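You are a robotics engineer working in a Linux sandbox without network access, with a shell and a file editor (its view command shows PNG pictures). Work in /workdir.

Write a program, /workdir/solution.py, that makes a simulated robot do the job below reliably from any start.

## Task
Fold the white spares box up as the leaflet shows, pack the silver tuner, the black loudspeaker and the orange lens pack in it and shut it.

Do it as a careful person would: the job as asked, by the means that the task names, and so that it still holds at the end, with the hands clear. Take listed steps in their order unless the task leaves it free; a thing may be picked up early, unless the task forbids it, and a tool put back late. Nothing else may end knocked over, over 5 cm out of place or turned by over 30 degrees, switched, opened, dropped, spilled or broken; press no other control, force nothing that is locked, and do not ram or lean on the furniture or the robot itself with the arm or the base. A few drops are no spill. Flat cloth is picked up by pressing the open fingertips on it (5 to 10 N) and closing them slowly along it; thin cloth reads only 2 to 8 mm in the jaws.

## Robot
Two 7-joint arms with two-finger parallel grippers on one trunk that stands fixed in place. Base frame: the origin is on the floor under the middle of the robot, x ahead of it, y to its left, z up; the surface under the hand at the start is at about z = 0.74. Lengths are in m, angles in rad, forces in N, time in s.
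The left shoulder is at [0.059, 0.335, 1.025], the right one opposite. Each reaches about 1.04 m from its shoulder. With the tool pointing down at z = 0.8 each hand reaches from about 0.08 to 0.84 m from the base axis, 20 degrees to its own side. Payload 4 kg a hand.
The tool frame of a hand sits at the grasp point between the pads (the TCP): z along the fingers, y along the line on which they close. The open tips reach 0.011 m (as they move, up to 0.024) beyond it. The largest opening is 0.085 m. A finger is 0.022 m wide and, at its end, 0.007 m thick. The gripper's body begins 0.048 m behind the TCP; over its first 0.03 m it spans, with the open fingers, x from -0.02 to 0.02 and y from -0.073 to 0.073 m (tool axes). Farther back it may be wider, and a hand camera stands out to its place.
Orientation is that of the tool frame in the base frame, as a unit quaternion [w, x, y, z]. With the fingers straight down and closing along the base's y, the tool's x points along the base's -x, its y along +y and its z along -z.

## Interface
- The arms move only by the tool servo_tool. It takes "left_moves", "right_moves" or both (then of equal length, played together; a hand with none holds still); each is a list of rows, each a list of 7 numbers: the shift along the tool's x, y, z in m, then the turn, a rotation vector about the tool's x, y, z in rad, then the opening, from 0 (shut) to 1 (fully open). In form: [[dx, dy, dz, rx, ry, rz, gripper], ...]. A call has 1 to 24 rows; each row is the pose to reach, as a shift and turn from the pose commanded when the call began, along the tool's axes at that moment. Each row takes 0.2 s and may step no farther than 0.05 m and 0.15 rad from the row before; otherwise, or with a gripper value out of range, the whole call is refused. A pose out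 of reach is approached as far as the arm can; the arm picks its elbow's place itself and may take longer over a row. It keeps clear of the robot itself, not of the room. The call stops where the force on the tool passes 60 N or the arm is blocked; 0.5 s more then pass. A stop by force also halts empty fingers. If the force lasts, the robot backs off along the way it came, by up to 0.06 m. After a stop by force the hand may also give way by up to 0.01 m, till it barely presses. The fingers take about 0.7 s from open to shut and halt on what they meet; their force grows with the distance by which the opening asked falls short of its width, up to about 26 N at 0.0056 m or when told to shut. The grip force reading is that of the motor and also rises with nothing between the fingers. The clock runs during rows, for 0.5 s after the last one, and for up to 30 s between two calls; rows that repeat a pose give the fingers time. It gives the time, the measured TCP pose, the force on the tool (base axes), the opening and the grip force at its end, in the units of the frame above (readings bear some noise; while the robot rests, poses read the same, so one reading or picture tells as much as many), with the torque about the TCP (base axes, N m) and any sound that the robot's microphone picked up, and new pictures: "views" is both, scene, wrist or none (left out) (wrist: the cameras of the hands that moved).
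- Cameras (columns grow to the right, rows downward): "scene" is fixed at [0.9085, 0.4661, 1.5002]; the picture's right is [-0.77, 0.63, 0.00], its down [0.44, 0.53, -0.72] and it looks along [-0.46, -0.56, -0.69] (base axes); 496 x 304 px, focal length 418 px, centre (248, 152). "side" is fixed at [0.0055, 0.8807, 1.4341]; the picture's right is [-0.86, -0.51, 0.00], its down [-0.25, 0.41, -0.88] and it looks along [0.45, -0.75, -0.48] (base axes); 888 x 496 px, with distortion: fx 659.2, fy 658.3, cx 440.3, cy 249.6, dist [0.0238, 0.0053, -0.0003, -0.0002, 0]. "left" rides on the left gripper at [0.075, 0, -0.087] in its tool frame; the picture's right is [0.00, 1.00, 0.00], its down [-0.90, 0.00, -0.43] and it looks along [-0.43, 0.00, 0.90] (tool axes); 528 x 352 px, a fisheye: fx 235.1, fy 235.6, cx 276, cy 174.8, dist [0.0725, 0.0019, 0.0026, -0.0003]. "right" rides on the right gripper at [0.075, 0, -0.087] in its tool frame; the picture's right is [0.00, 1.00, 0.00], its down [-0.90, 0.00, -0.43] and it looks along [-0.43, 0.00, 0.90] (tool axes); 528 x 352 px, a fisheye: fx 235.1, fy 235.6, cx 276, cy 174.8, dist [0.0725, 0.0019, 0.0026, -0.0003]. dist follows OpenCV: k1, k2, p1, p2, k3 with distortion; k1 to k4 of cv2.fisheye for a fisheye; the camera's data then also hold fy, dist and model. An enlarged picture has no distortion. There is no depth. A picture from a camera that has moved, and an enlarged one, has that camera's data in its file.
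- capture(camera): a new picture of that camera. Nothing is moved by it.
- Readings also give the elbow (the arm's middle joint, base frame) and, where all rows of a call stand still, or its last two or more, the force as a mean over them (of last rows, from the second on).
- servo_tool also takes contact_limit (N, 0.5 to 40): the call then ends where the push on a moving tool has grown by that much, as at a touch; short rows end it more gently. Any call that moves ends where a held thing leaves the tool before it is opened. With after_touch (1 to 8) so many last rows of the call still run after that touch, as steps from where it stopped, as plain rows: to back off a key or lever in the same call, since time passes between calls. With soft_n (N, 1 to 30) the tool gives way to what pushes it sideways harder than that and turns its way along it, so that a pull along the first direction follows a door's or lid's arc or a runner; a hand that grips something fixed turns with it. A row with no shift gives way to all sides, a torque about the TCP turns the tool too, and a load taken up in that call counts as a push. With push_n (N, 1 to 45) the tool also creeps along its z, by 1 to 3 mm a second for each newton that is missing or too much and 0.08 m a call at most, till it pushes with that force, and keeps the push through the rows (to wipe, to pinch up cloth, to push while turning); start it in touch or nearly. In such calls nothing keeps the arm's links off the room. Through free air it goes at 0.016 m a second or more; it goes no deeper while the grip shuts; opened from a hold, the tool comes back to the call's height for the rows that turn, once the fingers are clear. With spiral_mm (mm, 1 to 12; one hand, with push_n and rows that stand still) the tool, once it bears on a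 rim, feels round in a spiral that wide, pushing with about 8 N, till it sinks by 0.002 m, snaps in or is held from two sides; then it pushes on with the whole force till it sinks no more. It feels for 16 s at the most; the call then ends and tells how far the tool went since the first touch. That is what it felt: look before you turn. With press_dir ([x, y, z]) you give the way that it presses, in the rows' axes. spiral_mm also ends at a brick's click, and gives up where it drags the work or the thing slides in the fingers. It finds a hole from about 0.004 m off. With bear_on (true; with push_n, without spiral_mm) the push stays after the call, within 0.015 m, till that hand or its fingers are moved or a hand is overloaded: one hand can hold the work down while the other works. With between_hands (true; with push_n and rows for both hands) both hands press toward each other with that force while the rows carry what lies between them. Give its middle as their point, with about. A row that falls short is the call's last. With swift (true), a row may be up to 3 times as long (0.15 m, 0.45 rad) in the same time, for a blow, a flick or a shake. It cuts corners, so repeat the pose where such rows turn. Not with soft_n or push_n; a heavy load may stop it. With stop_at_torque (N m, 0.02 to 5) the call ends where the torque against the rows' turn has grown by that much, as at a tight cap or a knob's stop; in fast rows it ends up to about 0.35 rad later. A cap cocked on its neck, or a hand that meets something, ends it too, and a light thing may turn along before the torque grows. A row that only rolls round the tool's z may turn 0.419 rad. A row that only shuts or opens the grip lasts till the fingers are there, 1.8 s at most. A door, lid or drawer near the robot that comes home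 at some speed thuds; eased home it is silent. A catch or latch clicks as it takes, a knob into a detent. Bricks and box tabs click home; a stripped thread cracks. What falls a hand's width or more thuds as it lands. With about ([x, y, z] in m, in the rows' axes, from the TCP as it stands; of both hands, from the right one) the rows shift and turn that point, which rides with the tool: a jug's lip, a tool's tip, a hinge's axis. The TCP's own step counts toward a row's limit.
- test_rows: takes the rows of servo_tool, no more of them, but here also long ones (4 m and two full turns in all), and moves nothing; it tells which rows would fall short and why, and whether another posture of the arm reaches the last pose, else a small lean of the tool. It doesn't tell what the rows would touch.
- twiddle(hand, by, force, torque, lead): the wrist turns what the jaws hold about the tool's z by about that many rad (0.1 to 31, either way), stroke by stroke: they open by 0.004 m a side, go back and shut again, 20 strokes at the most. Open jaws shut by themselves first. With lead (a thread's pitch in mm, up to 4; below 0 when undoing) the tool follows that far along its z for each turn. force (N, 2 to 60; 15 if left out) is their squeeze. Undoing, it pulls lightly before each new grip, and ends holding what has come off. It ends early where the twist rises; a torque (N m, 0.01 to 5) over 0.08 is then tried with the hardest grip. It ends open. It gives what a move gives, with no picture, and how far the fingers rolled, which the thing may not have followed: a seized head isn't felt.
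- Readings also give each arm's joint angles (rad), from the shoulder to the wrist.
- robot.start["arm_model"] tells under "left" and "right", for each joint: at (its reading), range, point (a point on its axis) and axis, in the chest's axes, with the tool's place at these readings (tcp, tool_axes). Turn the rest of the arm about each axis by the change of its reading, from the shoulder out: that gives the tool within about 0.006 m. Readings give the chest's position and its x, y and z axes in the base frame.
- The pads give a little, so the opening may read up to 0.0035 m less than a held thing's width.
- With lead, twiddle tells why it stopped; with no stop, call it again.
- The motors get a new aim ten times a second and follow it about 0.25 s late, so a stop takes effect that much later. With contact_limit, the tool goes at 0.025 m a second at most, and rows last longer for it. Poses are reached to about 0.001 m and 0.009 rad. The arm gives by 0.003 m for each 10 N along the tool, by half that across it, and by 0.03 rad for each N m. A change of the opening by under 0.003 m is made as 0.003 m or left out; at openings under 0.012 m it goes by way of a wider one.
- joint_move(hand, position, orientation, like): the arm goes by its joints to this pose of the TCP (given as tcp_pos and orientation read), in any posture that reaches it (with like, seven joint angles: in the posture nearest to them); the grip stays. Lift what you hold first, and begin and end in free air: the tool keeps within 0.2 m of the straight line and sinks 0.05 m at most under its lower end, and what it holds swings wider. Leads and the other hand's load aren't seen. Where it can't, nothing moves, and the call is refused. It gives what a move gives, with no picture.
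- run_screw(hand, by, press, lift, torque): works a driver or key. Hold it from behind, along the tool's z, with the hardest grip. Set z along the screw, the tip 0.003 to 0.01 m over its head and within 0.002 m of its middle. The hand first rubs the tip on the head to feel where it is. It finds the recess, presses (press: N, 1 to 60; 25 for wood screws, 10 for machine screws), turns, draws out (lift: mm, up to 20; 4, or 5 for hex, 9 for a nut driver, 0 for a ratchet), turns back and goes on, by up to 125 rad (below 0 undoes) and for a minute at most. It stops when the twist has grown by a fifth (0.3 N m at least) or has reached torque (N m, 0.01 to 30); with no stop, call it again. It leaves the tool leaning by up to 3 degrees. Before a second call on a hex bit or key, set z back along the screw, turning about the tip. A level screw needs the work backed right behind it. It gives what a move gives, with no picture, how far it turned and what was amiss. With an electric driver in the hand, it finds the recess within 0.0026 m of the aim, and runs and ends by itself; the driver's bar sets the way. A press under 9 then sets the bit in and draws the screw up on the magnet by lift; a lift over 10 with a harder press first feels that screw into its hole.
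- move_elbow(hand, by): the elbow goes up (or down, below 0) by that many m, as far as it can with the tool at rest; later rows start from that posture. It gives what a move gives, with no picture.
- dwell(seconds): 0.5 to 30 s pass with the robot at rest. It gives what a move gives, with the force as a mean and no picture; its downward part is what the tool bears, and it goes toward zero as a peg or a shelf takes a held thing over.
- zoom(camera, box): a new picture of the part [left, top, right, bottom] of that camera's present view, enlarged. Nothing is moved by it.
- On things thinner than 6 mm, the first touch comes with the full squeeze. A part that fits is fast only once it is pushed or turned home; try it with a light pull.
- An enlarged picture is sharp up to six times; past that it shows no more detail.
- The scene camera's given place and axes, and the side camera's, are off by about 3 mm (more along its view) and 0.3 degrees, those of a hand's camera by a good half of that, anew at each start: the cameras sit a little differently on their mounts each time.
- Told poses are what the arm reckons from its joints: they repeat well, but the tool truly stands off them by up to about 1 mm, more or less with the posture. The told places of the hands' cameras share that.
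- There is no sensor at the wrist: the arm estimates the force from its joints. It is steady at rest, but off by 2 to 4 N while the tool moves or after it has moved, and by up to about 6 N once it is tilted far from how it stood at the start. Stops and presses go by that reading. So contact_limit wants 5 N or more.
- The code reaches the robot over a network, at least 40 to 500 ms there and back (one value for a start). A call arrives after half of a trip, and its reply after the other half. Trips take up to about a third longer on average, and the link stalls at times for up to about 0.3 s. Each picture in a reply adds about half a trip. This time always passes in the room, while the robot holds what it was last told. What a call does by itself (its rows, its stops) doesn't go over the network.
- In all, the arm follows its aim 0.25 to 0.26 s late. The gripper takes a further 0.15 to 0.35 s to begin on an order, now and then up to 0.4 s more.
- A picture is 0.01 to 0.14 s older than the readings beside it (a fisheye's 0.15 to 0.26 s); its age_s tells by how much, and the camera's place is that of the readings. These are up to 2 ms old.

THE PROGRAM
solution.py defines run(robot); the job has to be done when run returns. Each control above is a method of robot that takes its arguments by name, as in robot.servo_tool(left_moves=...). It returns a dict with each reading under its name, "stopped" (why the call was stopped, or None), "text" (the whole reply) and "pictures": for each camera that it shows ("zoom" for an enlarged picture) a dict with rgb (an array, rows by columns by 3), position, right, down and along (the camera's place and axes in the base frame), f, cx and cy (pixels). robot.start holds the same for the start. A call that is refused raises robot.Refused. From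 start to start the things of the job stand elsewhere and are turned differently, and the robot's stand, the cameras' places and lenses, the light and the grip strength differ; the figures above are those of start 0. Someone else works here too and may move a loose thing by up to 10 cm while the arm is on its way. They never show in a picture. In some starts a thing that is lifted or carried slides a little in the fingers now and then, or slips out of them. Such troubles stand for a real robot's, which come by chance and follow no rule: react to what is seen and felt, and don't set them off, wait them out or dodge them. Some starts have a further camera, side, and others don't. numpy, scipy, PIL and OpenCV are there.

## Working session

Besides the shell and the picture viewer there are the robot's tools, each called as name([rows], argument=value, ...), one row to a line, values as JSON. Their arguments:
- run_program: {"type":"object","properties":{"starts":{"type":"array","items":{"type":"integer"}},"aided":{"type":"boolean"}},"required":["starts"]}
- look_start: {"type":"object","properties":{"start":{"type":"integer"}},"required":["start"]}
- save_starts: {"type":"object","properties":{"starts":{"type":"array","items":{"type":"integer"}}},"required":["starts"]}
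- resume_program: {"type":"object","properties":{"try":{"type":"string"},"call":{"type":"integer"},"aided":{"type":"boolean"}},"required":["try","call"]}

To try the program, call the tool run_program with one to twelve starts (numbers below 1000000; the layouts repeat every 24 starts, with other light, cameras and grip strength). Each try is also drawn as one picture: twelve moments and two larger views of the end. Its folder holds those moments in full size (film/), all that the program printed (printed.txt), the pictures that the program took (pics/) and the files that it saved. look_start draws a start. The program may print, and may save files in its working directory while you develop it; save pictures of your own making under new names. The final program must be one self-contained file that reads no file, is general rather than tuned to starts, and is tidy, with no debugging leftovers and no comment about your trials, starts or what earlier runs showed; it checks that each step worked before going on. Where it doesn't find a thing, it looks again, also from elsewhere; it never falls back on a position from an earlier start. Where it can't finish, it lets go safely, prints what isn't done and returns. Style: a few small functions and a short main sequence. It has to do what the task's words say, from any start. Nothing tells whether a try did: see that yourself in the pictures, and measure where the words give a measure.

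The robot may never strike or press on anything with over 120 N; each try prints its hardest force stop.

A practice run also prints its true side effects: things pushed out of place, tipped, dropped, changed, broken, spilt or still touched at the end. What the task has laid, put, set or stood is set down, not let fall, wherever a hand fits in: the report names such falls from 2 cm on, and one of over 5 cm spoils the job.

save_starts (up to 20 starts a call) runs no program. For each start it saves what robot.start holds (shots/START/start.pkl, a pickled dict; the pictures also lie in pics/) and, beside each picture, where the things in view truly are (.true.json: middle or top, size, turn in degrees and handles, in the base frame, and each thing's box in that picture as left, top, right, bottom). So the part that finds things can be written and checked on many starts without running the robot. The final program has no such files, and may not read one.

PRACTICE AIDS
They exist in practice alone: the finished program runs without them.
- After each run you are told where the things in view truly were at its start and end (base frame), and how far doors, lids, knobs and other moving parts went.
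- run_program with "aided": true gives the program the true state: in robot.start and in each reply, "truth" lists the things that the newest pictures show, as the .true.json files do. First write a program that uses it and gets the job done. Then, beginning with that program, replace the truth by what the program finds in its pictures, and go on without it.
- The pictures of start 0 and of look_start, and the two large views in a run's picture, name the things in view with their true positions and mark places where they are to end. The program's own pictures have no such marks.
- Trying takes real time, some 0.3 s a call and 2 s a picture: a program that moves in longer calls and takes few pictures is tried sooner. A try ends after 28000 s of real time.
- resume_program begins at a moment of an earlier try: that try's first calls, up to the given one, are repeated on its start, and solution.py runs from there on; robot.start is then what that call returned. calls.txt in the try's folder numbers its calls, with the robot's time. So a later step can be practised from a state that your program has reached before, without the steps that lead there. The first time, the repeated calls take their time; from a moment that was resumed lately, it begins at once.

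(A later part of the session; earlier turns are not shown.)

run_program(starts=[84,85,86,88,90,94])

```text
start 84: the program ran to its end; ended at 598 s after 278 calls; force stops 0; side effects: none; picture: runs/134_start84/film.png
truly, at the start (base frame, m): white spares box middle [0.489, -0.119, 0.741], turned 174.0 degrees; silver tuner middle [0.489, 0.126, 0.748], turned -63.0 degrees; white spares box inside top [0.489, -0.121, 0.743], turned 174.0 degrees; black loudspeaker middle [0.386, 0.191, 0.749], turned -32.0 degrees; orange lens pack middle [0.58, 0.196, 0.75], turned -175.0 degrees; white spares box left side middle [0.6, -0.131, 0.741], turned to 0.0 degrees (shut 90.0, open 0.0); white spares box back wall middle [0.478, -0.225, 0.741], turned to -0.0 degrees (shut 90.0, open 0.0); white spares box left back ear middle [0.589, -0.236, 0.741], turned to 0.0 degrees (shut 90.0, open 0.0); white spares box front wall middle [0.501, -0.013, 0.741], turned to -0.0 degrees (shut 90.0, open 0.0); white spares box left front ear middle [0.611, -0.024, 0.741], turned to -0.0 degrees (shut 90.0, open 0.0); white spares box right side middle [0.379, -0.107, 0.741], turned to 0.0 degrees (shut 90.0, open 0.0); white spares box wall top middle [0.504, 0.015, 0.741], turned to -0.0 degrees (shut 90.0, open 0.0); white spares box right back ear middle [0.368, -0.212, 0.741], turned to 0.0 degrees (shut 90.0, open 0.0); white spares box inner wall middle [0.507, 0.042, 0.741], turned to 0.0 degrees (shut 90.0, open 0.0); small diffuser middle [0.596, 0.405, 0.761], turned -90.0 degrees; white spares box lid middle [0.467, -0.325, 0.741], turned to 0.0 degrees (shut 90.0, open 0.0)
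truly, at the end (base frame, m): white spares box middle [0.458, -0.011, 0.741], turned 180.0 degrees; silver tuner middle [0.468, -0.051, 0.751], turned -1.0 degrees; white spares box inside top [0.458, -0.013, 0.743], turned 180.0 degrees; black loudspeaker middle [0.494, 0.007, 0.752], turned -1.0 degrees; orange lens pack middle [0.426, 0.009, 0.753], turned 180.0 degrees; white spares box right back ear middle [0.398, -0.09, 0.766], turned to 89.4 degrees (shut 90.0, open 0.0); white spares box back wall middle [0.457, -0.094, 0.766], turned to 87.6 degrees (shut 90.0, open 0.0); white spares box wall top middle [0.458, 0.067, 0.79], turned to 93.3 degrees (shut 90.0, open 0.0); black panel frame middle [0.416, 0.415, 0.744], turned -90.0 degrees; white spares box left back ear middle [0.516, -0.09, 0.766], turned to 89.4 degrees (shut 90.0, open 0.0); white spares box front wall middle [0.458, 0.07, 0.766], turned to 89.4 degrees (shut 90.0, open 0.0); white spares box lid middle [0.457, -0.018, 0.788], turned to 94.2 degrees (shut 90.0, open 0.0); white spares box inner wall middle [0.458, 0.063, 0.766], turned to 85.8 degrees (shut 90.0, open 0.0); small diffuser middle [0.596, 0.405, 0.761], turned -90.0 degrees; white spares box left front ear middle [0.515, 0.067, 0.766], turned to 89.6 degrees (shut 90.0, open 0.0); white spares box right front ear middle [0.401, 0.067, 0.766], turned to 89.6 degrees (shut 90.0, open 0.0)
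truly, parts that move: white spares box left side turns from 90 (shut) to 0 (open) degrees: 0 at the start, 0 to 161.4 on the way, 89.7 at the end; white spares box back wall turns from 90 (shut) to 0 (open) degrees: -0 at the start, -2.2 to 90.5 on the way, 87.6 at the end; white spares box left back ear turns from 90 (shut) to 0 (open) degrees: 0 at the start, -78.8 to 170.1 on the way, 89.4 at the end; white spares box front wall turns from 90 (shut) to 0 (open) degrees: -0 at the start, -0 to 90.6 on the way, 89.4 at the end; white spares box left front ear turns from 90 (shut) to 0 (open) degrees: -0 at the start, -78.9 to 172 on the way, 89.6 at the end; white spares box right side turns from 90 (shut) to 0 (open) degrees: 0 at the start, 0 to 161.1 on the way, 89.8 at the end; white spares box wall top turns from 90 (shut) to 0 (open) degrees: -0 at the start, -0 to 96.7 on the way, 93.3 at the end; white spares box right back ear turns from 90 (shut) to 0 (open) degrees: 0 at the start, -78.7 to 166.9 on the way, 89.4 at the end
The box is folded, packed and shut.

start 85: the program ran to its end; ended at 532 s after 279 calls; force stops 0; side effects: none; picture: runs/134_start85/film.png
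truly, at the start (base frame, m): white spares box middle [0.569, -0.141, 0.741], turned 162.0 degrees; silver tuner middle [0.455, 0.192, 0.748], turned 178.0 degrees; white spares box inside top [0.568, -0.143, 0.743], turned 162.0 degrees; black loudspeaker middle [0.587, 0.14, 0.749], turned -103.0 degrees; orange lens pack middle [0.704, 0.177, 0.75], turned -61.0 degrees; white spares box back wall middle [0.537, -0.242, 0.741], turned to -0.0 degrees (shut 90.0, open 0.0); white spares box right back ear middle [0.431, -0.208, 0.741], turned to 0.0 degrees (shut 90.0, open 0.0); white spares box right side middle [0.463, -0.107, 0.741], turned to 0.0 degrees (shut 90.0, open 0.0); white spares box lid middle [0.506, -0.339, 0.741], turned to 0.0 degrees (shut 90.0, open 0.0); white spares box left back ear middle [0.642, -0.275, 0.741], turned to 0.0 degrees (shut 90.0, open 0.0); white spares box left side middle [0.675, -0.175, 0.741], turned to 0.0 degrees (shut 90.0, open 0.0); white spares box right lid wing middle [0.409, -0.311, 0.741], turned to 0.0 degrees (shut 90.0, open 0.0); white spares box front wall middle [0.601, -0.04, 0.741], turned to -0.0 degrees (shut 90.0, open 0.0); white spares box right front ear middle [0.496, -0.005, 0.741], turned to -0.0 degrees (shut 90.0, open 0.0); white spares box wall top middle [0.609, -0.013, 0.741], turned to -0.0 degrees (shut 90.0, open 0.0); white spares box left lid wing middle [0.601, -0.372, 0.741], turned to 0.0 degrees (shut 90.0, open 0.0)
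truly, at the end (base frame, m): white spares box middle [0.501, -0.013, 0.741], turned 179.0 degrees; silver tuner middle [0.499, -0.054, 0.751], turned 179.0 degrees; white spares box inside top [0.501, -0.015, 0.743], turned 179.0 degrees; black loudspeaker middle [0.534, 0.006, 0.752], turned 179.0 degrees; orange lens pack middle [0.465, 0.006, 0.753], turned -1.0 degrees; white spares box right back ear middle [0.441, -0.091, 0.766], turned to 89.5 degrees (shut 90.0, open 0.0); white spares box back wall middle [0.5, -0.095, 0.766], turned to 87.8 degrees (shut 90.0, open 0.0); white spares box wall top middle [0.501, 0.066, 0.791], turned to 87.8 degrees (shut 90.0, open 0.0); black panel frame middle [0.466, 0.415, 0.744], turned -90.0 degrees; white spares box front wall middle [0.501, 0.069, 0.766], turned to 89.4 degrees (shut 90.0, open 0.0); white spares box left back ear middle [0.559, -0.092, 0.766], turned to 89.5 degrees (shut 90.0, open 0.0); white spares box inner wall middle [0.501, 0.062, 0.767], turned to 91.4 degrees (shut 90.0, open 0.0); white spares box left front ear middle [0.559, 0.065, 0.766], turned to 89.6 degrees (shut 90.0, open 0.0); white spares box lid middle [0.501, -0.02, 0.788], turned to 93.9 degrees (shut 90.0, open 0.0); white spares box lid flap middle [0.501, 0.057, 0.766], turned to 85.9 degrees (shut 90.0, open 0.0); white spares box right front ear middle [0.444, 0.066, 0.766], turned to 89.6 degrees (shut 90.0, open 0.0)
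truly, parts that move: white spares box back wall turns from 90 (shut) to 0 (open) degrees: -0 at the start, -2 to 90.5 on the way, 87.8 at the end; white spares box right back ear turns from 90 (shut) to 0 (open) degrees: 0 at the start, -77.5 to 167.5 on the way, 89.5 at the end; white spares box right side turns from 90 (shut) to 0 (open) degrees: 0 at the start, 0 to 160.7 on the way, 89.2 at the end; white spares box lid turns from 90 (shut) to 0 (open) degrees: 0 at the start, -0.9 to 93.9 on the way, 93.9 at the end; white spares box left back ear turns from 90 (shut) to 0 (open) degrees: 0 at the start, -78.8 to 168.4 on the way, 89.5 at the end; white spares box left side turns from 90 (shut) to 0 (open) degrees: 0 at the start, 0 to 161.2 on the way, 89.2 at the end; white spares box right lid wing turns from 90 (shut) to 0 (open) degrees: 0 at the start, 0 to 166.3 on the way, 96.2 at the end; white spares box front wall turns from 90 (shut) to 0 (open) degrees: -0 at the start, -0.1 to 90.6 on the way, 89.4 at the end
The box is folded, packed and shut.

start 86: the program ran to its end; ended at 596 s after 311 calls; force stops 0; side effects: none; picture: runs/134_start86/film.png
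truly, at the start (base frame, m): white spares box middle [0.6, -0.157, 0.741], turned -178.0 degrees; silver tuner middle [0.685, 0.133, 0.748], turned -36.0 degrees; white spares box inside top [0.6, -0.159, 0.743], turned -178.0 degrees; black loudspeaker middle [0.603, 0.225, 0.749], turned 48.0 degrees; orange lens pack middle [0.852, 0.101, 0.75], turned 76.0 degrees; white spares box right side middle [0.489, -0.16, 0.741], turned to 0.0 degrees (shut 90.0, open 0.0); white spares box right back ear middle [0.492, -0.266, 0.741], turned to 0.0 degrees (shut 90.0, open 0.0); white spares box back wall middle [0.603, -0.263, 0.741], turned to -0.0 degrees (shut 90.0, open 0.0); white spares box right front ear middle [0.486, -0.053, 0.741], turned to -0.0 degrees (shut 90.0, open 0.0); white spares box right lid wing middle [0.505, -0.37, 0.741], turned to 0.0 degrees (shut 90.0, open 0.0); white spares box front wall middle [0.597, -0.051, 0.741], turned to -0.0 degrees (shut 90.0, open 0.0); white spares box lid middle [0.606, -0.364, 0.741], turned to 0.0 degrees (shut 90.0, open 0.0); white spares box wall top middle [0.596, -0.023, 0.741], turned to -0.0 degrees (shut 90.0, open 0.0); white spares box left side middle [0.711, -0.154, 0.741], turned to 0.0 degrees (shut 90.0, open 0.0); black panel frame middle [0.566, 0.415, 0.744], turned -90.0 degrees; white spares box left back ear middle [0.714, -0.26, 0.741], turned to 0.0 degrees (shut 90.0, open 0.0)
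truly, at the end (base frame, m): white spares box middle [0.542, -0.008, 0.741], turned -179.0 degrees; silver tuner middle [0.551, -0.048, 0.751], turned 1.0 degrees; white spares box inside top [0.542, -0.01, 0.743], turned -179.0 degrees; black loudspeaker middle [0.576, 0.012, 0.752], turned 1.0 degrees; orange lens pack middle [0.505, 0.011, 0.753], turned 1.0 degrees; white spares box right back ear middle [0.484, -0.088, 0.766], turned to 89.4 degrees (shut 90.0, open 0.0); white spares box wall top middle [0.541, 0.07, 0.79], turned to 91.8 degrees (shut 90.0, open 0.0); black panel frame middle [0.566, 0.415, 0.744], turned -90.0 degrees; white spares box back wall middle [0.543, -0.091, 0.766], turned to 87.6 degrees (shut 90.0, open 0.0); white spares box front wall middle [0.541, 0.074, 0.766], turned to 89.4 degrees (shut 90.0, open 0.0); white spares box inner wall middle [0.541, 0.066, 0.766], turned to 87.3 degrees (shut 90.0, open 0.0); white spares box left front ear middle [0.598, 0.071, 0.766], turned to 89.6 degrees (shut 90.0, open 0.0); white spares box lid flap middle [0.541, 0.062, 0.766], turned to 85.5 degrees (shut 90.0, open 0.0); white spares box right front ear middle [0.484, 0.069, 0.766], turned to 89.6 degrees (shut 90.0, open 0.0); white spares box right lid wing middle [0.463, -0.014, 0.769], turned to 98.9 degrees (shut 90.0, open 0.0); white spares box lid middle [0.542, -0.015, 0.788], turned to 94.2 degrees (shut 90.0, open 0.0)
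truly, parts that move: white spares box right side turns from 90 (shut) to 0 (open) degrees: 0 at the start, -0.1 to 160.7 on the way, 89.5 at the end; white spares box right back ear turns from 90 (shut) to 0 (open) degrees: 0 at the start, -75.3 to 164.3 on the way, 89.4 at the end; white spares box back wall turns from 90 (shut) to 0 (open) degrees: -0 at the start, -2.1 to 90.6 on the way, 87.6 at the end; white spares box right front ear turns from 90 (shut) to 0 (open) degrees: -0 at the start, -75.3 to 163.7 on the way, 89.6 at the end; white spares box right lid wing turns from 90 (shut) to 0 (open) degrees: 0 at the start, -0.2 to 168.7 on the way, 98.9 at the end; white spares box front wall turns from 90 (shut) to 0 (open) degrees: -0 at the start, -0 to 90.6 on the way, 89.4 at the end; white spares box lid turns from 90 (shut) to 0 (open) degrees: 0 at the start, -1.1 to 94.2 on the way, 94.2 at the end; white spares box wall top turns from 90 (shut) to 0 (open) degrees: -0 at the start, -0 to 97.5 on the way, 91.8 at the end
The box is folded, packed and shut.

start 88: the program ran to its end; ended at 603 s after 302 calls; force stops 0; side effects: none; picture: runs/134_start88/film.png
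truly, at the start (base frame, m): white spares box middle [0.59, -0.095, 0.741], turned 156.0 degrees; silver tuner middle [0.728, 0.106, 0.748], turned -11.0 degrees; white spares box inside top [0.589, -0.096, 0.743], turned 156.0 degrees; black loudspeaker middle [0.589, 0.147, 0.749], turned 180.0 degrees; orange lens pack middle [0.866, 0.017, 0.75], turned -45.0 degrees; white spares box lid middle [0.506, -0.284, 0.741], turned to -0.0 degrees (shut 90.0, open 0.0); white spares box back wall middle [0.547, -0.192, 0.741], turned to -0.0 degrees (shut 90.0, open 0.0); white spares box right lid wing middle [0.412, -0.246, 0.741], turned to 0.0 degrees (shut 90.0, open 0.0); white spares box right back ear middle [0.446, -0.146, 0.741], turned to 0.0 degrees (shut 90.0, open 0.0); white spares box lid flap middle [0.467, -0.372, 0.741], turned to 0.0 degrees (shut 90.0, open 0.0); white spares box left lid wing middle [0.597, -0.328, 0.741], turned to 0.0 degrees (shut 90.0, open 0.0); white spares box left back ear middle [0.648, -0.237, 0.741], turned to 0.0 degrees (shut 90.0, open 0.0); white spares box right side middle [0.488, -0.05, 0.741], turned to 0.0 degrees (shut 90.0, open 0.0); black panel frame middle [0.566, 0.315, 0.744], turned -90.0 degrees; white spares box left side middle [0.692, -0.14, 0.741], turned to 0.0 degrees (shut 90.0, open 0.0); white spares box right front ear middle [0.532, 0.048, 0.741], turned to -0.0 degrees (shut 90.0, open 0.0)
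truly, at the end (base frame, m): white spares box middle [0.547, -0.012, 0.741], turned 180.0 degrees; silver tuner middle [0.556, -0.052, 0.751], turned 0.0 degrees; white spares box inside top [0.547, -0.014, 0.743], turned 180.0 degrees; black loudspeaker middle [0.58, 0.006, 0.752], turned -180.0 degrees; orange lens pack middle [0.511, 0.006, 0.753], turned 1.0 degrees; black panel frame middle [0.566, 0.315, 0.744], turned -90.0 degrees; white spares box right back ear middle [0.487, -0.09, 0.766], turned to 89.4 degrees (shut 90.0, open 0.0); white spares box wall top middle [0.547, 0.067, 0.79], turned to 92.4 degrees (shut 90.0, open 0.0); white spares box back wall middle [0.547, -0.095, 0.766], turned to 87.6 degrees (shut 90.0, open 0.0); white spares box front wall middle [0.547, 0.07, 0.766], turned to 89.4 degrees (shut 90.0, open 0.0); white spares box inner wall middle [0.547, 0.063, 0.766], turned to 86.7 degrees (shut 90.0, open 0.0); white spares box left front ear middle [0.604, 0.066, 0.766], turned to 89.6 degrees (shut 90.0, open 0.0); white spares box right front ear middle [0.49, 0.067, 0.766], turned to 89.6 degrees (shut 90.0, open 0.0); white spares box lid flap middle [0.547, 0.058, 0.764], turned to 85.0 degrees (shut 90.0, open 0.0); small diffuser middle [0.746, 0.305, 0.761], turned -90.0 degrees; white spares box right lid wing middle [0.468, -0.016, 0.769], turned to 98.6 degrees (shut 90.0, open 0.0)
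truly, parts that move: white spares box lid turns from 90 (shut) to 0 (open) degrees: -0 at the start, -1.2 to 94.7 on the way, 94.7 at the end; white spares box back wall turns from 90 (shut) to 0 (open) degrees: -0 at the start, -2.1 to 90.5 on the way, 87.6 at the end; white spares box right lid wing turns from 90 (shut) to 0 (open) degrees: 0 at the start, -0.1 to 169 on the way, 98.6 at the end; white spares box right back ear turns from 90 (shut) to 0 (open) degrees: 0 at the start, -78.3 to 167.4 on the way, 89.4 at the end; white spares box lid flap turns from 90 (shut) to 0 (open) degrees: 0 at the start, 0 to 109.9 on the way, 85 at the end; white spares box left lid wing turns from 90 (shut) to 0 (open) degrees: 0 at the start, 0 to 169.2 on the way, 99.3 at the end; white spares box left back ear turns from 90 (shut) to 0 (open) degrees: 0 at the start, -78.8 to 170.6 on the way, 89.4 at the end; white spares box right side turns from 90 (shut) to 0 (open) degrees: 0 at the start, -0.1 to 161 on the way, 89.6 at the end
The box is folded, packed and shut.

start 90: the program ran to its end; ended at 580 s after 286 calls; force stops 0; side effects: none; picture: runs/134_start90/film.png
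truly, at the start (base frame, m): white spares box middle [0.563, -0.049, 0.741], turned 168.0 degrees; silver tuner middle [0.52, 0.269, 0.748], turned 164.0 degrees; white spares box inside top [0.563, -0.05, 0.743], turned 168.0 degrees; black loudspeaker middle [0.679, 0.177, 0.749], turned -99.0 degrees; orange lens pack middle [0.458, 0.176, 0.75], turned 43.0 degrees; white spares box back wall middle [0.541, -0.153, 0.741], turned to -0.0 degrees (shut 90.0, open 0.0); white spares box right side middle [0.455, -0.025, 0.741], turned to 0.0 degrees (shut 90.0, open 0.0); white spares box right back ear middle [0.433, -0.129, 0.741], turned to 0.0 degrees (shut 90.0, open 0.0); white spares box left side middle [0.672, -0.072, 0.741], turned to 0.0 degrees (shut 90.0, open 0.0); white spares box front wall middle [0.586, 0.055, 0.741], turned to -0.0 degrees (shut 90.0, open 0.0); white spares box left back ear middle [0.65, -0.175, 0.741], turned to 0.0 degrees (shut 90.0, open 0.0); white spares box right front ear middle [0.477, 0.08, 0.741], turned to -0.0 degrees (shut 90.0, open 0.0); white spares box wall top middle [0.592, 0.083, 0.741], turned to -0.0 degrees (shut 90.0, open 0.0); white spares box lid middle [0.52, -0.251, 0.741], turned to 0.0 degrees (shut 90.0, open 0.0); white spares box left front ear middle [0.695, 0.033, 0.741], turned to -0.0 degrees (shut 90.0, open 0.0); white spares box right lid wing middle [0.42, -0.233, 0.741], turned to 0.0 degrees (shut 90.0, open 0.0)
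truly, at the end (base frame, m): white spares box middle [0.561, 0.039, 0.741], turned -180.0 degrees; silver tuner middle [0.562, -0.002, 0.751], turned -179.0 degrees; white spares box inside top [0.561, 0.037, 0.743], turned -180.0 degrees; black loudspeaker middle [0.592, 0.055, 0.752], turned -180.0 degrees; orange lens pack middle [0.523, 0.055, 0.753], turned 2.0 degrees; white spares box right back ear middle [0.502, -0.04, 0.766], turned to 89.4 degrees (shut 90.0, open 0.0); white spares box wall top middle [0.56, 0.117, 0.79], turned to 93.0 degrees (shut 90.0, open 0.0); black panel frame middle [0.516, 0.465, 0.744], turned -90.0 degrees; white spares box back wall middle [0.561, -0.044, 0.766], turned to 87.6 degrees (shut 90.0, open 0.0); white spares box front wall middle [0.56, 0.121, 0.766], turned to 89.4 degrees (shut 90.0, open 0.0); white spares box inner wall middle [0.561, 0.113, 0.766], turned to 86.2 degrees (shut 90.0, open 0.0); small diffuser middle [0.696, 0.455, 0.761], turned -90.0 degrees; white spares box left front ear middle [0.618, 0.117, 0.766], turned to 89.6 degrees (shut 90.0, open 0.0); white spares box right front ear middle [0.503, 0.117, 0.766], turned to 89.6 degrees (shut 90.0, open 0.0); white spares box lid flap middle [0.561, 0.109, 0.765], turned to 85.2 degrees (shut 90.0, open 0.0); plate rest middle [0.696, 0.455, 0.75], turned -90.0 degrees
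truly, parts that move: white spares box back wall turns from 90 (shut) to 0 (open) degrees: -0 at the start, -2.1 to 90.5 on the way, 87.6 at the end; white spares box right side turns from 90 (shut) to 0 (open) degrees: 0 at the start, 0 to 160.6 on the way, 89.6 at the end; white spares box right back ear turns from 90 (shut) to 0 (open) degrees: 0 at the start, -77.4 to 166.4 on the way, 89.4 at the end; white spares box left side turns from 90 (shut) to 0 (open) degrees: 0 at the start, 0 to 161.1 on the way, 89.7 at the end; white spares box front wall turns from 90 (shut) to 0 (open) degrees: -0 at the start, -0.1 to 90.6 on the way, 89.4 at the end; white spares box left back ear turns from 90 (shut) to 0 (open) degrees: 0 at the start, -78.8 to 169.4 on the way, 89.4 at the end; white spares box right front ear turns from 90 (shut) to 0 (open) degrees: -0 at the start, -77.4 to 168.1 on the way, 89.6 at the end; white spares box wall top turns from 90 (shut) to 0 (open) degrees: -0 at the start, -0 to 97.2 on the way, 93 at the end
The box is folded, packed and shut.

start 94: the program ran to its end; ended at 561 s after 286 calls; force stops 0; side effects: none; picture: runs/134_start94/film.png
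truly, at the start (base frame, m): white spares box middle [0.636, -0.137, 0.741], turned -178.0 degrees; silver tuner middle [0.527, 0.225, 0.748], turned -139.0 degrees; white spares box inside top [0.636, -0.138, 0.743], turned -178.0 degrees; black loudspeaker middle [0.665, 0.168, 0.749], turned 102.0 degrees; orange lens pack middle [0.756, 0.201, 0.75], turned -49.0 degrees; white spares box right side middle [0.525, -0.14, 0.741], turned to 0.0 degrees (shut 90.0, open 0.0); white spares box right back ear middle [0.528, -0.245, 0.741], turned to 0.0 degrees (shut 90.0, open 0.0); white spares box right front ear middle [0.522, -0.032, 0.741], turned to -0.0 degrees (shut 90.0, open 0.0); white spares box back wall middle [0.639, -0.243, 0.741], turned to -0.0 degrees (shut 90.0, open 0.0); white spares box right lid wing middle [0.541, -0.35, 0.741], turned to 0.0 degrees (shut 90.0, open 0.0); white spares box front wall middle [0.633, -0.03, 0.741], turned to -0.0 degrees (shut 90.0, open 0.0); white spares box wall top middle [0.633, -0.003, 0.741], turned to -0.0 degrees (shut 90.0, open 0.0); white spares box lid middle [0.642, -0.344, 0.741], turned to 0.0 degrees (shut 90.0, open 0.0); white spares box inner wall middle [0.632, 0.025, 0.741], turned to 0.0 degrees (shut 90.0, open 0.0); white spares box left side middle [0.747, -0.134, 0.741], turned to 0.0 degrees (shut 90.0, open 0.0); white spares box left back ear middle [0.75, -0.239, 0.741], turned to 0.0 degrees (shut 90.0, open 0.0)
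truly, at the end (base frame, m): white spares box middle [0.548, -0.014, 0.741], turned 180.0 degrees; silver tuner middle [0.543, -0.054, 0.751], turned -180.0 degrees; white spares box inside top [0.548, -0.016, 0.743], turned 180.0 degrees; black loudspeaker middle [0.579, 0.005, 0.752], turned -180.0 degrees; orange lens pack middle [0.508, 0.005, 0.753], turned -1.0 degrees; white spares box right back ear middle [0.489, -0.092, 0.766], turned to 89.4 degrees (shut 90.0, open 0.0); white spares box wall top middle [0.548, 0.065, 0.791], turned to 90.6 degrees (shut 90.0, open 0.0); black panel frame middle [0.566, 0.415, 0.744], turned -90.0 degrees; white spares box back wall middle [0.548, -0.096, 0.766], turned to 87.9 degrees (shut 90.0, open 0.0); white spares box front wall middle [0.548, 0.068, 0.766], turned to 89.4 degrees (shut 90.0, open 0.0); white spares box inner wall middle [0.548, 0.061, 0.766], turned to 88.6 degrees (shut 90.0, open 0.0); white spares box right front ear middle [0.491, 0.065, 0.766], turned to 89.6 degrees (shut 90.0, open 0.0); white spares box left front ear middle [0.606, 0.065, 0.766], turned to 89.6 degrees (shut 90.0, open 0.0); white spares box lid flap middle [0.548, 0.057, 0.765], turned to 85.8 degrees (shut 90.0, open 0.0); white spares box right lid wing middle [0.469, -0.018, 0.769], turned to 99.0 degrees (shut 90.0, open 0.0); white spares box lid middle [0.548, -0.021, 0.788], turned to 94.0 degrees (shut 90.0, open 0.0)
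truly, parts that move: white spares box right side turns from 90 (shut) to 0 (open) degrees: 0 at the start, -0.2 to 160.9 on the way, 89.5 at the end; white spares box right back ear turns from 90 (shut) to 0 (open) degrees: 0 at the start, -76 to 167.7 on the way, 89.4 at the end; white spares box right front ear turns from 90 (shut) to 0 (open) degrees: -0 at the start, -76 to 164.8 on the way, 89.6 at the end; white spares box back wall turns from 90 (shut) to 0 (open) degrees: -0 at the start, -2.1 to 90.5 on the way, 87.9 at the end; white spares box right lid wing turns from 90 (shut) to 0 (open) degrees: 0 at the start, -0.2 to 169.3 on the way, 99 at the end; white spares box front wall turns from 90 (shut) to 0 (open) degrees: -0 at the start, -0.1 to 90.9 on the way, 89.4 at the end; white spares box wall top turns from 90 (shut) to 0 (open) degrees: -0 at the start, -0 to 97.8 on the way, 90.6 at the end; white spares box lid turns from 90 (shut) to 0 (open) degrees: 0 at the start, -0.9 to 94 on the way, 94 at the end
The box is folded, packed and shut.
```

```bash
cd /workdir; for d in runs/133_* runs/134_*; do echo "== $d"; cat $d/printed.txt; done
```

```text
== runs/133_start111
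raise_sides: stopped in row 5 (left hand): the force on the tool passed its limit at 60 N (the readings are from after the stop); the commanded pose is now the measured one
carry: stopped in row 6 (left hand): the held thing left the tool; the commanded pose is now the measured one
The box is folded, packed and shut.
== runs/133_start113
carry: stopped in row 14 (left hand): the held thing left the tool; the commanded pose is now the measured one
carry: the orange lens pack is no longer where it was
The box is folded, packed and shut.
== runs/133_start115
The box is folded, packed and shut.
== runs/133_start80
raise_sides: stopped in row 2 (left hand): the force on the tool passed its limit at 60 N (the readings are from after the stop); the commanded pose is now the measured one
The box is folded, packed and shut.
== runs/133_start82
The box is folded, packed and shut.
== runs/133_start83
The box is folded, packed and shut.
== runs/134_start84
The box is folded, packed and shut.
== runs/134_start85
The box is folded, packed and shut.
== runs/134_start86
The box is folded, packed and shut.
== runs/134_start88
The box is folded, packed and shut.
== runs/134_start90
The box is folded, packed and shut.
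== runs/134_start94
The box is folded, packed and shut.
```

View /workdir/runs/134_start86/film.png

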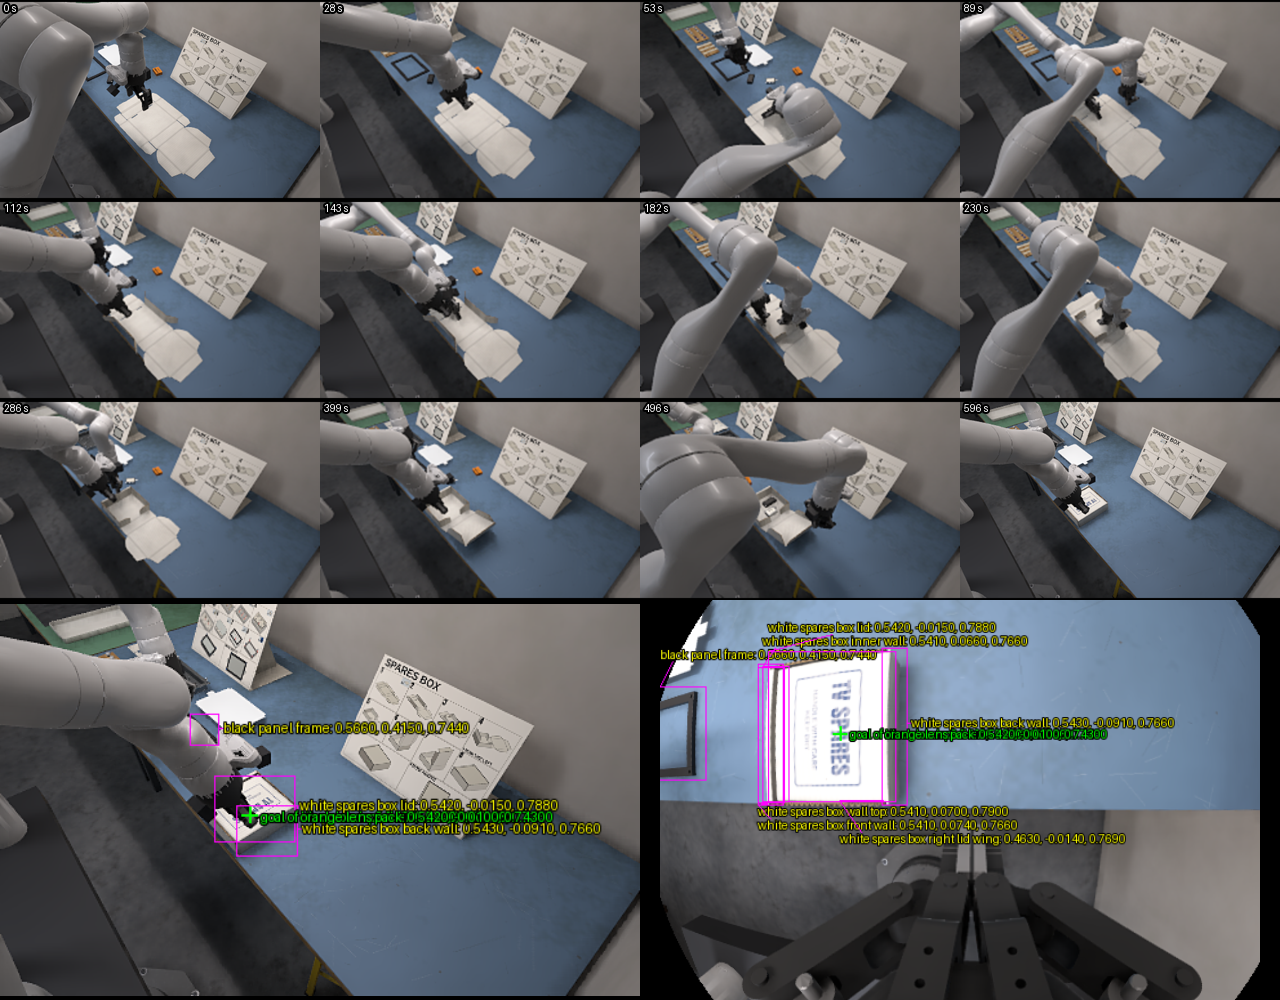

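run_program(starts=[96,97,98,99,100,101,102,103,105,116,93,119])

```text
start 96: the program ran to its end; ended at 588 s after 296 calls; force stops 0; side effects: none; picture: runs/135_start96/film.png
truly, at the start (base frame, m): white spares box middle [0.559, -0.215, 0.741], turned -179.0 degrees; silver tuner middle [0.513, 0.183, 0.748], turned 106.0 degrees; white spares box inside top [0.559, -0.217, 0.743], turned -179.0 degrees; black loudspeaker middle [0.691, 0.078, 0.749], turned -34.0 degrees; orange lens pack middle [0.531, 0.071, 0.75], turned 28.0 degrees; white spares box right side middle [0.448, -0.217, 0.741], turned to 0.0 degrees (shut 90.0, open 0.0); white spares box right back ear middle [0.45, -0.323, 0.741], turned to 0.0 degrees (shut 90.0, open 0.0); white spares box back wall middle [0.561, -0.321, 0.741], turned to -0.0 degrees (shut 90.0, open 0.0); white spares box right front ear middle [0.446, -0.11, 0.741], turned to -0.0 degrees (shut 90.0, open 0.0); white spares box front wall middle [0.557, -0.109, 0.741], turned to -0.0 degrees (shut 90.0, open 0.0); white spares box wall top middle [0.556, -0.081, 0.741], turned to -0.0 degrees (shut 90.0, open 0.0); white spares box left side middle [0.67, -0.213, 0.741], turned to 0.0 degrees (shut 90.0, open 0.0); white spares box inner wall middle [0.556, -0.054, 0.741], turned to 0.0 degrees (shut 90.0, open 0.0); white spares box left back ear middle [0.672, -0.319, 0.741], turned to 0.0 degrees (shut 90.0, open 0.0); white spares box right lid wing middle [0.462, -0.428, 0.741], turned to 0.0 degrees (shut 90.0, open 0.0); white spares box left front ear middle [0.668, -0.105, 0.741], turned to -0.0 degrees (shut 90.0, open 0.0)
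truly, at the end (base frame, m): white spares box middle [0.555, -0.055, 0.741], turned 180.0 degrees; silver tuner middle [0.556, -0.095, 0.751], turned 180.0 degrees; white spares box inside top [0.555, -0.057, 0.743], turned 180.0 degrees; black loudspeaker middle [0.589, -0.036, 0.752], turned 0.0 degrees; orange lens pack middle [0.52, -0.037, 0.753], turned 0.0 degrees; white spares box right back ear middle [0.496, -0.133, 0.766], turned to 89.4 degrees (shut 90.0, open 0.0); black panel frame middle [0.516, 0.365, 0.744], turned -90.0 degrees; white spares box wall top middle [0.555, 0.024, 0.791], turned to 90.5 degrees (shut 90.0, open 0.0); white spares box back wall middle [0.555, -0.138, 0.766], turned to 87.6 degrees (shut 90.0, open 0.0); white spares box front wall middle [0.555, 0.027, 0.766], turned to 89.4 degrees (shut 90.0, open 0.0); white spares box inner wall middle [0.555, 0.02, 0.766], turned to 88.7 degrees (shut 90.0, open 0.0); small diffuser middle [0.696, 0.355, 0.761], turned -90.0 degrees; white spares box left front ear middle [0.612, 0.023, 0.766], turned to 89.6 degrees (shut 90.0, open 0.0); white spares box right front ear middle [0.498, 0.023, 0.766], turned to 89.6 degrees (shut 90.0, open 0.0); white spares box lid flap middle [0.555, 0.015, 0.766], turned to 85.5 degrees (shut 90.0, open 0.0); white spares box right lid wing middle [0.476, -0.059, 0.769], turned to 98.7 degrees (shut 90.0, open 0.0)
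truly, parts that move: white spares box right side turns from 90 (shut) to 0 (open) degrees: 0 at the start, 0 to 160.7 on the way, 89.5 at the end; white spares box right back ear turns from 90 (shut) to 0 (open) degrees: 0 at the start, -77.7 to 166.8 on the way, 89.4 at the end; white spares box back wall turns from 90 (shut) to 0 (open) degrees: -0 at the start, -2 to 90.5 on the way, 87.6 at the end; white spares box right front ear turns from 90 (shut) to 0 (open) degrees: -0 at the start, -77.7 to 166.7 on the way, 89.6 at the end; white spares box front wall turns from 90 (shut) to 0 (open) degrees: -0 at the start, -0 to 90.6 on the way, 89.4 at the end; white spares box wall top turns from 90 (shut) to 0 (open) degrees: -0 at the start, -0 to 97.1 on the way, 90.5 at the end; white spares box left side turns from 90 (shut) to 0 (open) degrees: 0 at the start, 0 to 161.1 on the way, 89.5 at the end; white spares box inner wall turns from 90 (shut) to 0 (open) degrees: 0 at the start, 0 to 107.8 on the way, 88.7 at the end
The box is folded, packed and shut.

start 97: the program ran to its end; ended at 637 s after 301 calls; force stops 1, the hardest at 60 N; side effects: none; picture: runs/135_start97/film.png
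truly, at the start (base frame, m): white spares box middle [0.618, -0.093, 0.741], turned 133.0 degrees; silver tuner middle [0.617, 0.163, 0.748], turned 37.0 degrees; white spares box inside top [0.617, -0.094, 0.743], turned 133.0 degrees; black loudspeaker middle [0.713, 0.167, 0.749], turned 62.0 degrees; orange lens pack middle [0.5, 0.091, 0.75], turned -46.0 degrees; white spares box back wall middle [0.54, -0.165, 0.741], turned to -0.0 degrees (shut 90.0, open 0.0); white spares box lid middle [0.466, -0.234, 0.741], turned to 0.0 degrees (shut 90.0, open 0.0); white spares box right back ear middle [0.465, -0.083, 0.741], turned to 0.0 degrees (shut 90.0, open 0.0); white spares box right lid wing middle [0.395, -0.162, 0.741], turned to 0.0 degrees (shut 90.0, open 0.0); white spares box left back ear middle [0.616, -0.246, 0.741], turned to 0.0 degrees (shut 90.0, open 0.0); white spares box left lid wing middle [0.533, -0.31, 0.741], turned to 0.0 degrees (shut 90.0, open 0.0); white spares box right side middle [0.543, -0.011, 0.741], turned to 0.0 degrees (shut 90.0, open 0.0); white spares box left side middle [0.694, -0.175, 0.741], turned to -0.0 degrees (shut 90.0, open 0.0); white spares box lid flap middle [0.396, -0.299, 0.741], turned to 0.0 degrees (shut 90.0, open 0.0); white spares box front wall middle [0.696, -0.021, 0.741], turned to -0.0 degrees (shut 90.0, open 0.0); black panel frame middle [0.516, 0.415, 0.744], turned -90.0 degrees
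truly, at the end (base frame, m): white spares box middle [0.555, -0.006, 0.741], turned 180.0 degrees; silver tuner middle [0.559, -0.045, 0.751], turned 0.0 degrees; white spares box inside top [0.555, -0.008, 0.743], turned 180.0 degrees; black loudspeaker middle [0.584, 0.014, 0.752], turned 0.0 degrees; orange lens pack middle [0.515, 0.012, 0.753], turned -1.0 degrees; white spares box right back ear middle [0.496, -0.084, 0.766], turned to 89.5 degrees (shut 90.0, open 0.0); black panel frame middle [0.516, 0.415, 0.744], turned -90.0 degrees; white spares box wall top middle [0.556, 0.073, 0.79], turned to 92.7 degrees (shut 90.0, open 0.0); white spares box front wall middle [0.556, 0.076, 0.766], turned to 89.4 degrees (shut 90.0, open 0.0); white spares box back wall middle [0.555, -0.088, 0.766], turned to 87.6 degrees (shut 90.0, open 0.0); white spares box inner wall middle [0.556, 0.069, 0.766], turned to 86.4 degrees (shut 90.0, open 0.0); small diffuser middle [0.696, 0.405, 0.761], turned -90.0 degrees; white spares box lid flap middle [0.556, 0.064, 0.766], turned to 85.7 degrees (shut 90.0, open 0.0); white spares box right front ear middle [0.498, 0.073, 0.766], turned to 89.6 degrees (shut 90.0, open 0.0); white spares box left front ear middle [0.613, 0.072, 0.766], turned to 89.6 degrees (shut 90.0, open 0.0); plate rest middle [0.696, 0.405, 0.75], turned -90.0 degrees
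truly, parts that move: white spares box back wall turns from 90 (shut) to 0 (open) degrees: -0 at the start, -2.1 to 90.5 on the way, 87.6 at the end; white spares box lid turns from 90 (shut) to 0 (open) degrees: 0 at the start, -0.9 to 94 on the way, 94 at the end; white spares box right back ear turns from 90 (shut) to 0 (open) degrees: 0 at the start, -78.2 to 168.1 on the way, 89.5 at the end; white spares box right lid wing turns from 90 (shut) to 0 (open) degrees: 0 at the start, 0 to 168.1 on the way, 99.2 at the end; white spares box left back ear turns from 90 (shut) to 0 (open) degrees: 0 at the start, -78.9 to 167.9 on the way, 89.4 at the end; white spares box left lid wing turns from 90 (shut) to 0 (open) degrees: 0 at the start, 0 to 168.3 on the way, 99.8 at the end; white spares box right side turns from 90 (shut) to 0 (open) degrees: 0 at the start, 0 to 160.9 on the way, 90.3 at the end; white spares box left side turns from 90 (shut) to 0 (open) degrees: -0 at the start, -0 to 161.2 on the way, 89.6 at the end
raise_sides: stopped in row 5 (left hand): the force on the tool passed its limit at 60 N (the readings are from after the stop); the commanded pose is now the measured one
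The box is folded, packed and shut.

start 98: the program ran to its end; ended at 549 s after 288 calls; force stops 0; side effects: none; picture: runs/135_start98/film.png
truly, at the start (base frame, m): white spares box middle [0.505, -0.282, 0.741], turned -172.0 degrees; silver tuner middle [0.436, -0.004, 0.748], turned 55.0 degrees; white spares box inside top [0.505, -0.283, 0.743], turned -172.0 degrees; black loudspeaker middle [0.524, 0.116, 0.749], turned -159.0 degrees; orange lens pack middle [0.617, -0.034, 0.75], turned 162.0 degrees; white spares box back wall middle [0.52, -0.387, 0.741], turned to -0.0 degrees (shut 90.0, open 0.0); white spares box right back ear middle [0.41, -0.402, 0.741], turned to 0.0 degrees (shut 90.0, open 0.0); white spares box left back ear middle [0.63, -0.371, 0.741], turned to 0.0 degrees (shut 90.0, open 0.0); white spares box lid middle [0.534, -0.487, 0.741], turned to 0.0 degrees (shut 90.0, open 0.0); white spares box right side middle [0.395, -0.297, 0.741], turned to 0.0 degrees (shut 90.0, open 0.0); white spares box left side middle [0.615, -0.266, 0.741], turned to 0.0 degrees (shut 90.0, open 0.0); white spares box right lid wing middle [0.434, -0.504, 0.741], turned to 0.0 degrees (shut 90.0, open 0.0); white spares box left lid wing middle [0.634, -0.476, 0.741], turned to 0.0 degrees (shut 90.0, open 0.0); white spares box front wall middle [0.49, -0.176, 0.741], turned to -0.0 degrees (shut 90.0, open 0.0); white spares box right front ear middle [0.38, -0.19, 0.741], turned to -0.0 degrees (shut 90.0, open 0.0); white spares box wall top middle [0.487, -0.149, 0.741], turned to -0.0 degrees (shut 90.0, open 0.0)
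truly, at the end (base frame, m): white spares box middle [0.5, -0.074, 0.741], turned 180.0 degrees; silver tuner middle [0.506, -0.116, 0.751], turned 0.0 degrees; white spares box inside top [0.5, -0.076, 0.743], turned 180.0 degrees; black loudspeaker middle [0.531, -0.056, 0.752], turned 179.0 degrees; orange lens pack middle [0.461, -0.056, 0.753], turned 179.0 degrees; black panel frame middle [0.466, 0.315, 0.744], turned -90.0 degrees; white spares box right back ear middle [0.44, -0.152, 0.766], turned to 89.4 degrees (shut 90.0, open 0.0); white spares box back wall middle [0.499, -0.157, 0.766], turned to 87.6 degrees (shut 90.0, open 0.0); white spares box wall top middle [0.501, 0.005, 0.79], turned to 92.4 degrees (shut 90.0, open 0.0); small diffuser middle [0.646, 0.305, 0.761], turned -90.0 degrees; white spares box front wall middle [0.501, 0.008, 0.766], turned to 89.4 degrees (shut 90.0, open 0.0); white spares box left back ear middle [0.559, -0.153, 0.766], turned to 89.4 degrees (shut 90.0, open 0.0); white spares box inner wall middle [0.501, 0.001, 0.766], turned to 86.7 degrees (shut 90.0, open 0.0); white spares box lid middle [0.5, -0.081, 0.788], turned to 94.4 degrees (shut 90.0, open 0.0); white spares box left front ear middle [0.558, 0.004, 0.766], turned to 89.6 degrees (shut 90.0, open 0.0); white spares box lid flap middle [0.5, -0.004, 0.765], turned to 85.3 degrees (shut 90.0, open 0.0)
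truly, parts that move: white spares box back wall turns from 90 (shut) to 0 (open) degrees: -0 at the start, -2.3 to 90.5 on the way, 87.6 at the end; white spares box right back ear turns from 90 (shut) to 0 (open) degrees: 0 at the start, -77.4 to 167.3 on the way, 89.4 at the end; white spares box left back ear turns from 90 (shut) to 0 (open) degrees: 0 at the start, -78.9 to 170.6 on the way, 89.4 at the end; white spares box lid turns from 90 (shut) to 0 (open) degrees: 0 at the start, -1.1 to 94.4 on the way, 94.4 at the end; white spares box right side turns from 90 (shut) to 0 (open) degrees: 0 at the start, 0 to 160.7 on the way, 89.6 at the end; white spares box left side turns from 90 (shut) to 0 (open) degrees: 0 at the start, 0 to 161.3 on the way, 89.6 at the end; white spares box right lid wing turns from 90 (shut) to 0 (open) degrees: 0 at the start, 0 to 167.1 on the way, 96.6 at the end; white spares box left lid wing turns from 90 (shut) to 0 (open) degrees: 0 at the start, 0 to 168.9 on the way, 99 at the end
The box is folded, packed and shut.

start 99: the program ran to its end; ended at 723 s after 326 calls; force stops 0; side effects: none; picture: runs/135_start99/film.png
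truly, at the start (base frame, m): white spares box middle [0.562, -0.215, 0.741], turned 176.0 degrees; silver tuner middle [0.443, 0.09, 0.748], turned 173.0 degrees; white spares box inside top [0.562, -0.217, 0.743], turned 176.0 degrees; black loudspeaker middle [0.725, 0.011, 0.749], turned 148.0 degrees; orange lens pack middle [0.525, 0.049, 0.75], turned -2.0 degrees; white spares box right back ear middle [0.444, -0.313, 0.741], turned to 0.0 degrees (shut 90.0, open 0.0); white spares box right side middle [0.452, -0.207, 0.741], turned to 0.0 degrees (shut 90.0, open 0.0); white spares box back wall middle [0.555, -0.321, 0.741], turned to -0.0 degrees (shut 90.0, open 0.0); white spares box right lid wing middle [0.447, -0.418, 0.741], turned to 0.0 degrees (shut 90.0, open 0.0); white spares box right front ear middle [0.459, -0.1, 0.741], turned to -0.0 degrees (shut 90.0, open 0.0); white spares box lid middle [0.548, -0.422, 0.741], turned to 0.0 degrees (shut 90.0, open 0.0); white spares box front wall middle [0.57, -0.109, 0.741], turned to -0.0 degrees (shut 90.0, open 0.0); white spares box left back ear middle [0.666, -0.329, 0.741], turned to 0.0 degrees (shut 90.0, open 0.0); white spares box left side middle [0.673, -0.223, 0.741], turned to 0.0 degrees (shut 90.0, open 0.0); white spares box wall top middle [0.572, -0.082, 0.741], turned to -0.0 degrees (shut 90.0, open 0.0); white spares box inner wall middle [0.574, -0.054, 0.741], turned to 0.0 degrees (shut 90.0, open 0.0)
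truly, at the end (base frame, m): white spares box middle [0.508, -0.076, 0.741], turned -180.0 degrees; silver tuner middle [0.505, -0.118, 0.751], turned -180.0 degrees; white spares box inside top [0.508, -0.078, 0.743], turned -180.0 degrees; black loudspeaker middle [0.54, -0.058, 0.752], turned -180.0 degrees; orange lens pack middle [0.47, -0.059, 0.753], turned 0.0 degrees; black panel frame middle [0.466, 0.315, 0.744], turned -90.0 degrees; white spares box right back ear middle [0.449, -0.155, 0.766], turned to 89.5 degrees (shut 90.0, open 0.0); white spares box back wall middle [0.508, -0.159, 0.766], turned to 87.6 degrees (shut 90.0, open 0.0); white spares box wall top middle [0.508, 0.002, 0.79], turned to 92.7 degrees (shut 90.0, open 0.0); small diffuser middle [0.646, 0.305, 0.761], turned -90.0 degrees; white spares box front wall middle [0.508, 0.006, 0.766], turned to 89.4 degrees (shut 90.0, open 0.0); white spares box left back ear middle [0.567, -0.155, 0.766], turned to 89.4 degrees (shut 90.0, open 0.0); white spares box inner wall middle [0.508, -0.002, 0.766], turned to 86.4 degrees (shut 90.0, open 0.0); white spares box lid middle [0.508, -0.083, 0.788], turned to 94.4 degrees (shut 90.0, open 0.0); white spares box left front ear middle [0.565, 0.002, 0.766], turned to 89.6 degrees (shut 90.0, open 0.0); white spares box right front ear middle [0.451, 0.002, 0.766], turned to 89.6 degrees (shut 90.0, open 0.0)
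truly, parts that move: white spares box right back ear turns from 90 (shut) to 0 (open) degrees: 0 at the start, -76.8 to 169.8 on the way, 89.5 at the end; white spares box right side turns from 90 (shut) to 0 (open) degrees: 0 at the start, 0 to 160.6 on the way, 90.2 at the end; white spares box back wall turns from 90 (shut) to 0 (open) degrees: -0 at the start, -2.2 to 90.5 on the way, 87.6 at the end; white spares box right lid wing turns from 90 (shut) to 0 (open) degrees: 0 at the start, 0 to 166.7 on the way, 96.8 at the end; white spares box right front ear turns from 90 (shut) to 0 (open) degrees: -0 at the start, -76.8 to 171.1 on the way, 89.6 at the end; white spares box lid turns from 90 (shut) to 0 (open) degrees: 0 at the start, -1 to 94.4 on the way, 94.4 at the end; white spares box front wall turns from 90 (shut) to 0 (open) degrees: -0 at the start, -0 to 90.6 on the way, 89.4 at the end; white spares box left back ear turns from 90 (shut) to 0 (open) degrees: 0 at the start, -78.8 to 168.1 on the way, 89.4 at the end
carry: the black loudspeaker is no longer where it was
The box is folded, packed and shut.

start 100: the program ran to its end; ended at 659 s after 277 calls; force stops 0; side effects: none; picture: runs/135_start100/film.png
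truly, at the start (base frame, m): white spares box middle [0.526, -0.114, 0.741], turned 152.0 degrees; silver tuner middle [0.684, 0.224, 0.748], turned -95.0 degrees; white spares box inside top [0.525, -0.116, 0.743], turned 152.0 degrees; black loudspeaker middle [0.485, 0.15, 0.749], turned -88.0 degrees; orange lens pack middle [0.567, 0.155, 0.75], turned -45.0 degrees; black panel frame middle [0.466, 0.415, 0.744], turned -90.0 degrees; white spares box back wall middle [0.475, -0.208, 0.741], turned to -0.0 degrees (shut 90.0, open 0.0); small diffuser middle [0.646, 0.405, 0.761], turned -90.0 degrees; white spares box left back ear middle [0.573, -0.26, 0.741], turned to 0.0 degrees (shut 90.0, open 0.0); white spares box lid middle [0.428, -0.297, 0.741], turned to 0.0 degrees (shut 90.0, open 0.0); white spares box left lid wing middle [0.515, -0.347, 0.741], turned to 0.0 degrees (shut 90.0, open 0.0); white spares box left side middle [0.624, -0.167, 0.741], turned to 0.0 degrees (shut 90.0, open 0.0); white spares box right back ear middle [0.378, -0.155, 0.741], turned to 0.0 degrees (shut 90.0, open 0.0); white spares box right lid wing middle [0.337, -0.252, 0.741], turned to 0.0 degrees (shut 90.0, open 0.0); white spares box right side middle [0.428, -0.062, 0.741], turned to 0.0 degrees (shut 90.0, open 0.0); white spares box lid flap middle [0.382, -0.382, 0.741], turned to 0.0 degrees (shut 90.0, open 0.0)
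truly, at the end (base frame, m): white spares box middle [0.504, -0.011, 0.741], turned -180.0 degrees; silver tuner middle [0.502, -0.051, 0.751], turned -180.0 degrees; white spares box inside top [0.504, -0.013, 0.743], turned -180.0 degrees; black loudspeaker middle [0.533, 0.008, 0.752], turned 1.0 degrees; orange lens pack middle [0.464, 0.007, 0.753], turned 0.0 degrees; white spares box right back ear middle [0.445, -0.09, 0.766], turned to 89.5 degrees (shut 90.0, open 0.0); white spares box back wall middle [0.504, -0.094, 0.766], turned to 87.6 degrees (shut 90.0, open 0.0); white spares box wall top middle [0.504, 0.067, 0.79], turned to 93.4 degrees (shut 90.0, open 0.0); black panel frame middle [0.466, 0.415, 0.744], turned -90.0 degrees; white spares box front wall middle [0.504, 0.07, 0.766], turned to 89.4 degrees (shut 90.0, open 0.0); white spares box left back ear middle [0.563, -0.09, 0.766], turned to 89.4 degrees (shut 90.0, open 0.0); white spares box inner wall middle [0.504, 0.063, 0.766], turned to 85.7 degrees (shut 90.0, open 0.0); white spares box lid middle [0.504, -0.018, 0.787], turned to 94.8 degrees (shut 90.0, open 0.0); white spares box right front ear middle [0.447, 0.067, 0.766], turned to 89.6 degrees (shut 90.0, open 0.0); white spares box left front ear middle [0.562, 0.067, 0.766], turned to 89.6 degrees (shut 90.0, open 0.0); white spares box lid flap middle [0.504, 0.059, 0.764], turned to 84.9 degrees (shut 90.0, open 0.0)
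truly, parts that move: white spares box back wall turns from 90 (shut) to 0 (open) degrees: -0 at the start, -2.2 to 90.5 on the way, 87.6 at the end; white spares box left back ear turns from 90 (shut) to 0 (open) degrees: 0 at the start, -78.8 to 167.5 on the way, 89.4 at the end; white spares box lid turns from 90 (shut) to 0 (open) degrees: 0 at the start, -1 to 94.8 on the way, 94.8 at the end; white spares box left lid wing turns from 90 (shut) to 0 (open) degrees: 0 at the start, 0 to 168.4 on the way, 99.2 at the end; white spares box left side turns from 90 (shut) to 0 (open) degrees: 0 at the start, 0 to 161.2 on the way, 90 at the end; white spares box right back ear turns from 90 (shut) to 0 (open) degrees: 0 at the start, -76.2 to 169.5 on the way, 89.5 at the end; white spares box right lid wing turns from 90 (shut) to 0 (open) degrees: 0 at the start, 0 to 168 on the way, 98.5 at the end; white spares box right side turns from 90 (shut) to 0 (open) degrees: 0 at the start, 0 to 160.2 on the way, 90.2 at the end
The box is folded, packed and shut.

start 101: the program ran to its end; ended at 607 s after 307 calls; force stops 0; side effects: none; picture: runs/135_start101/film.png
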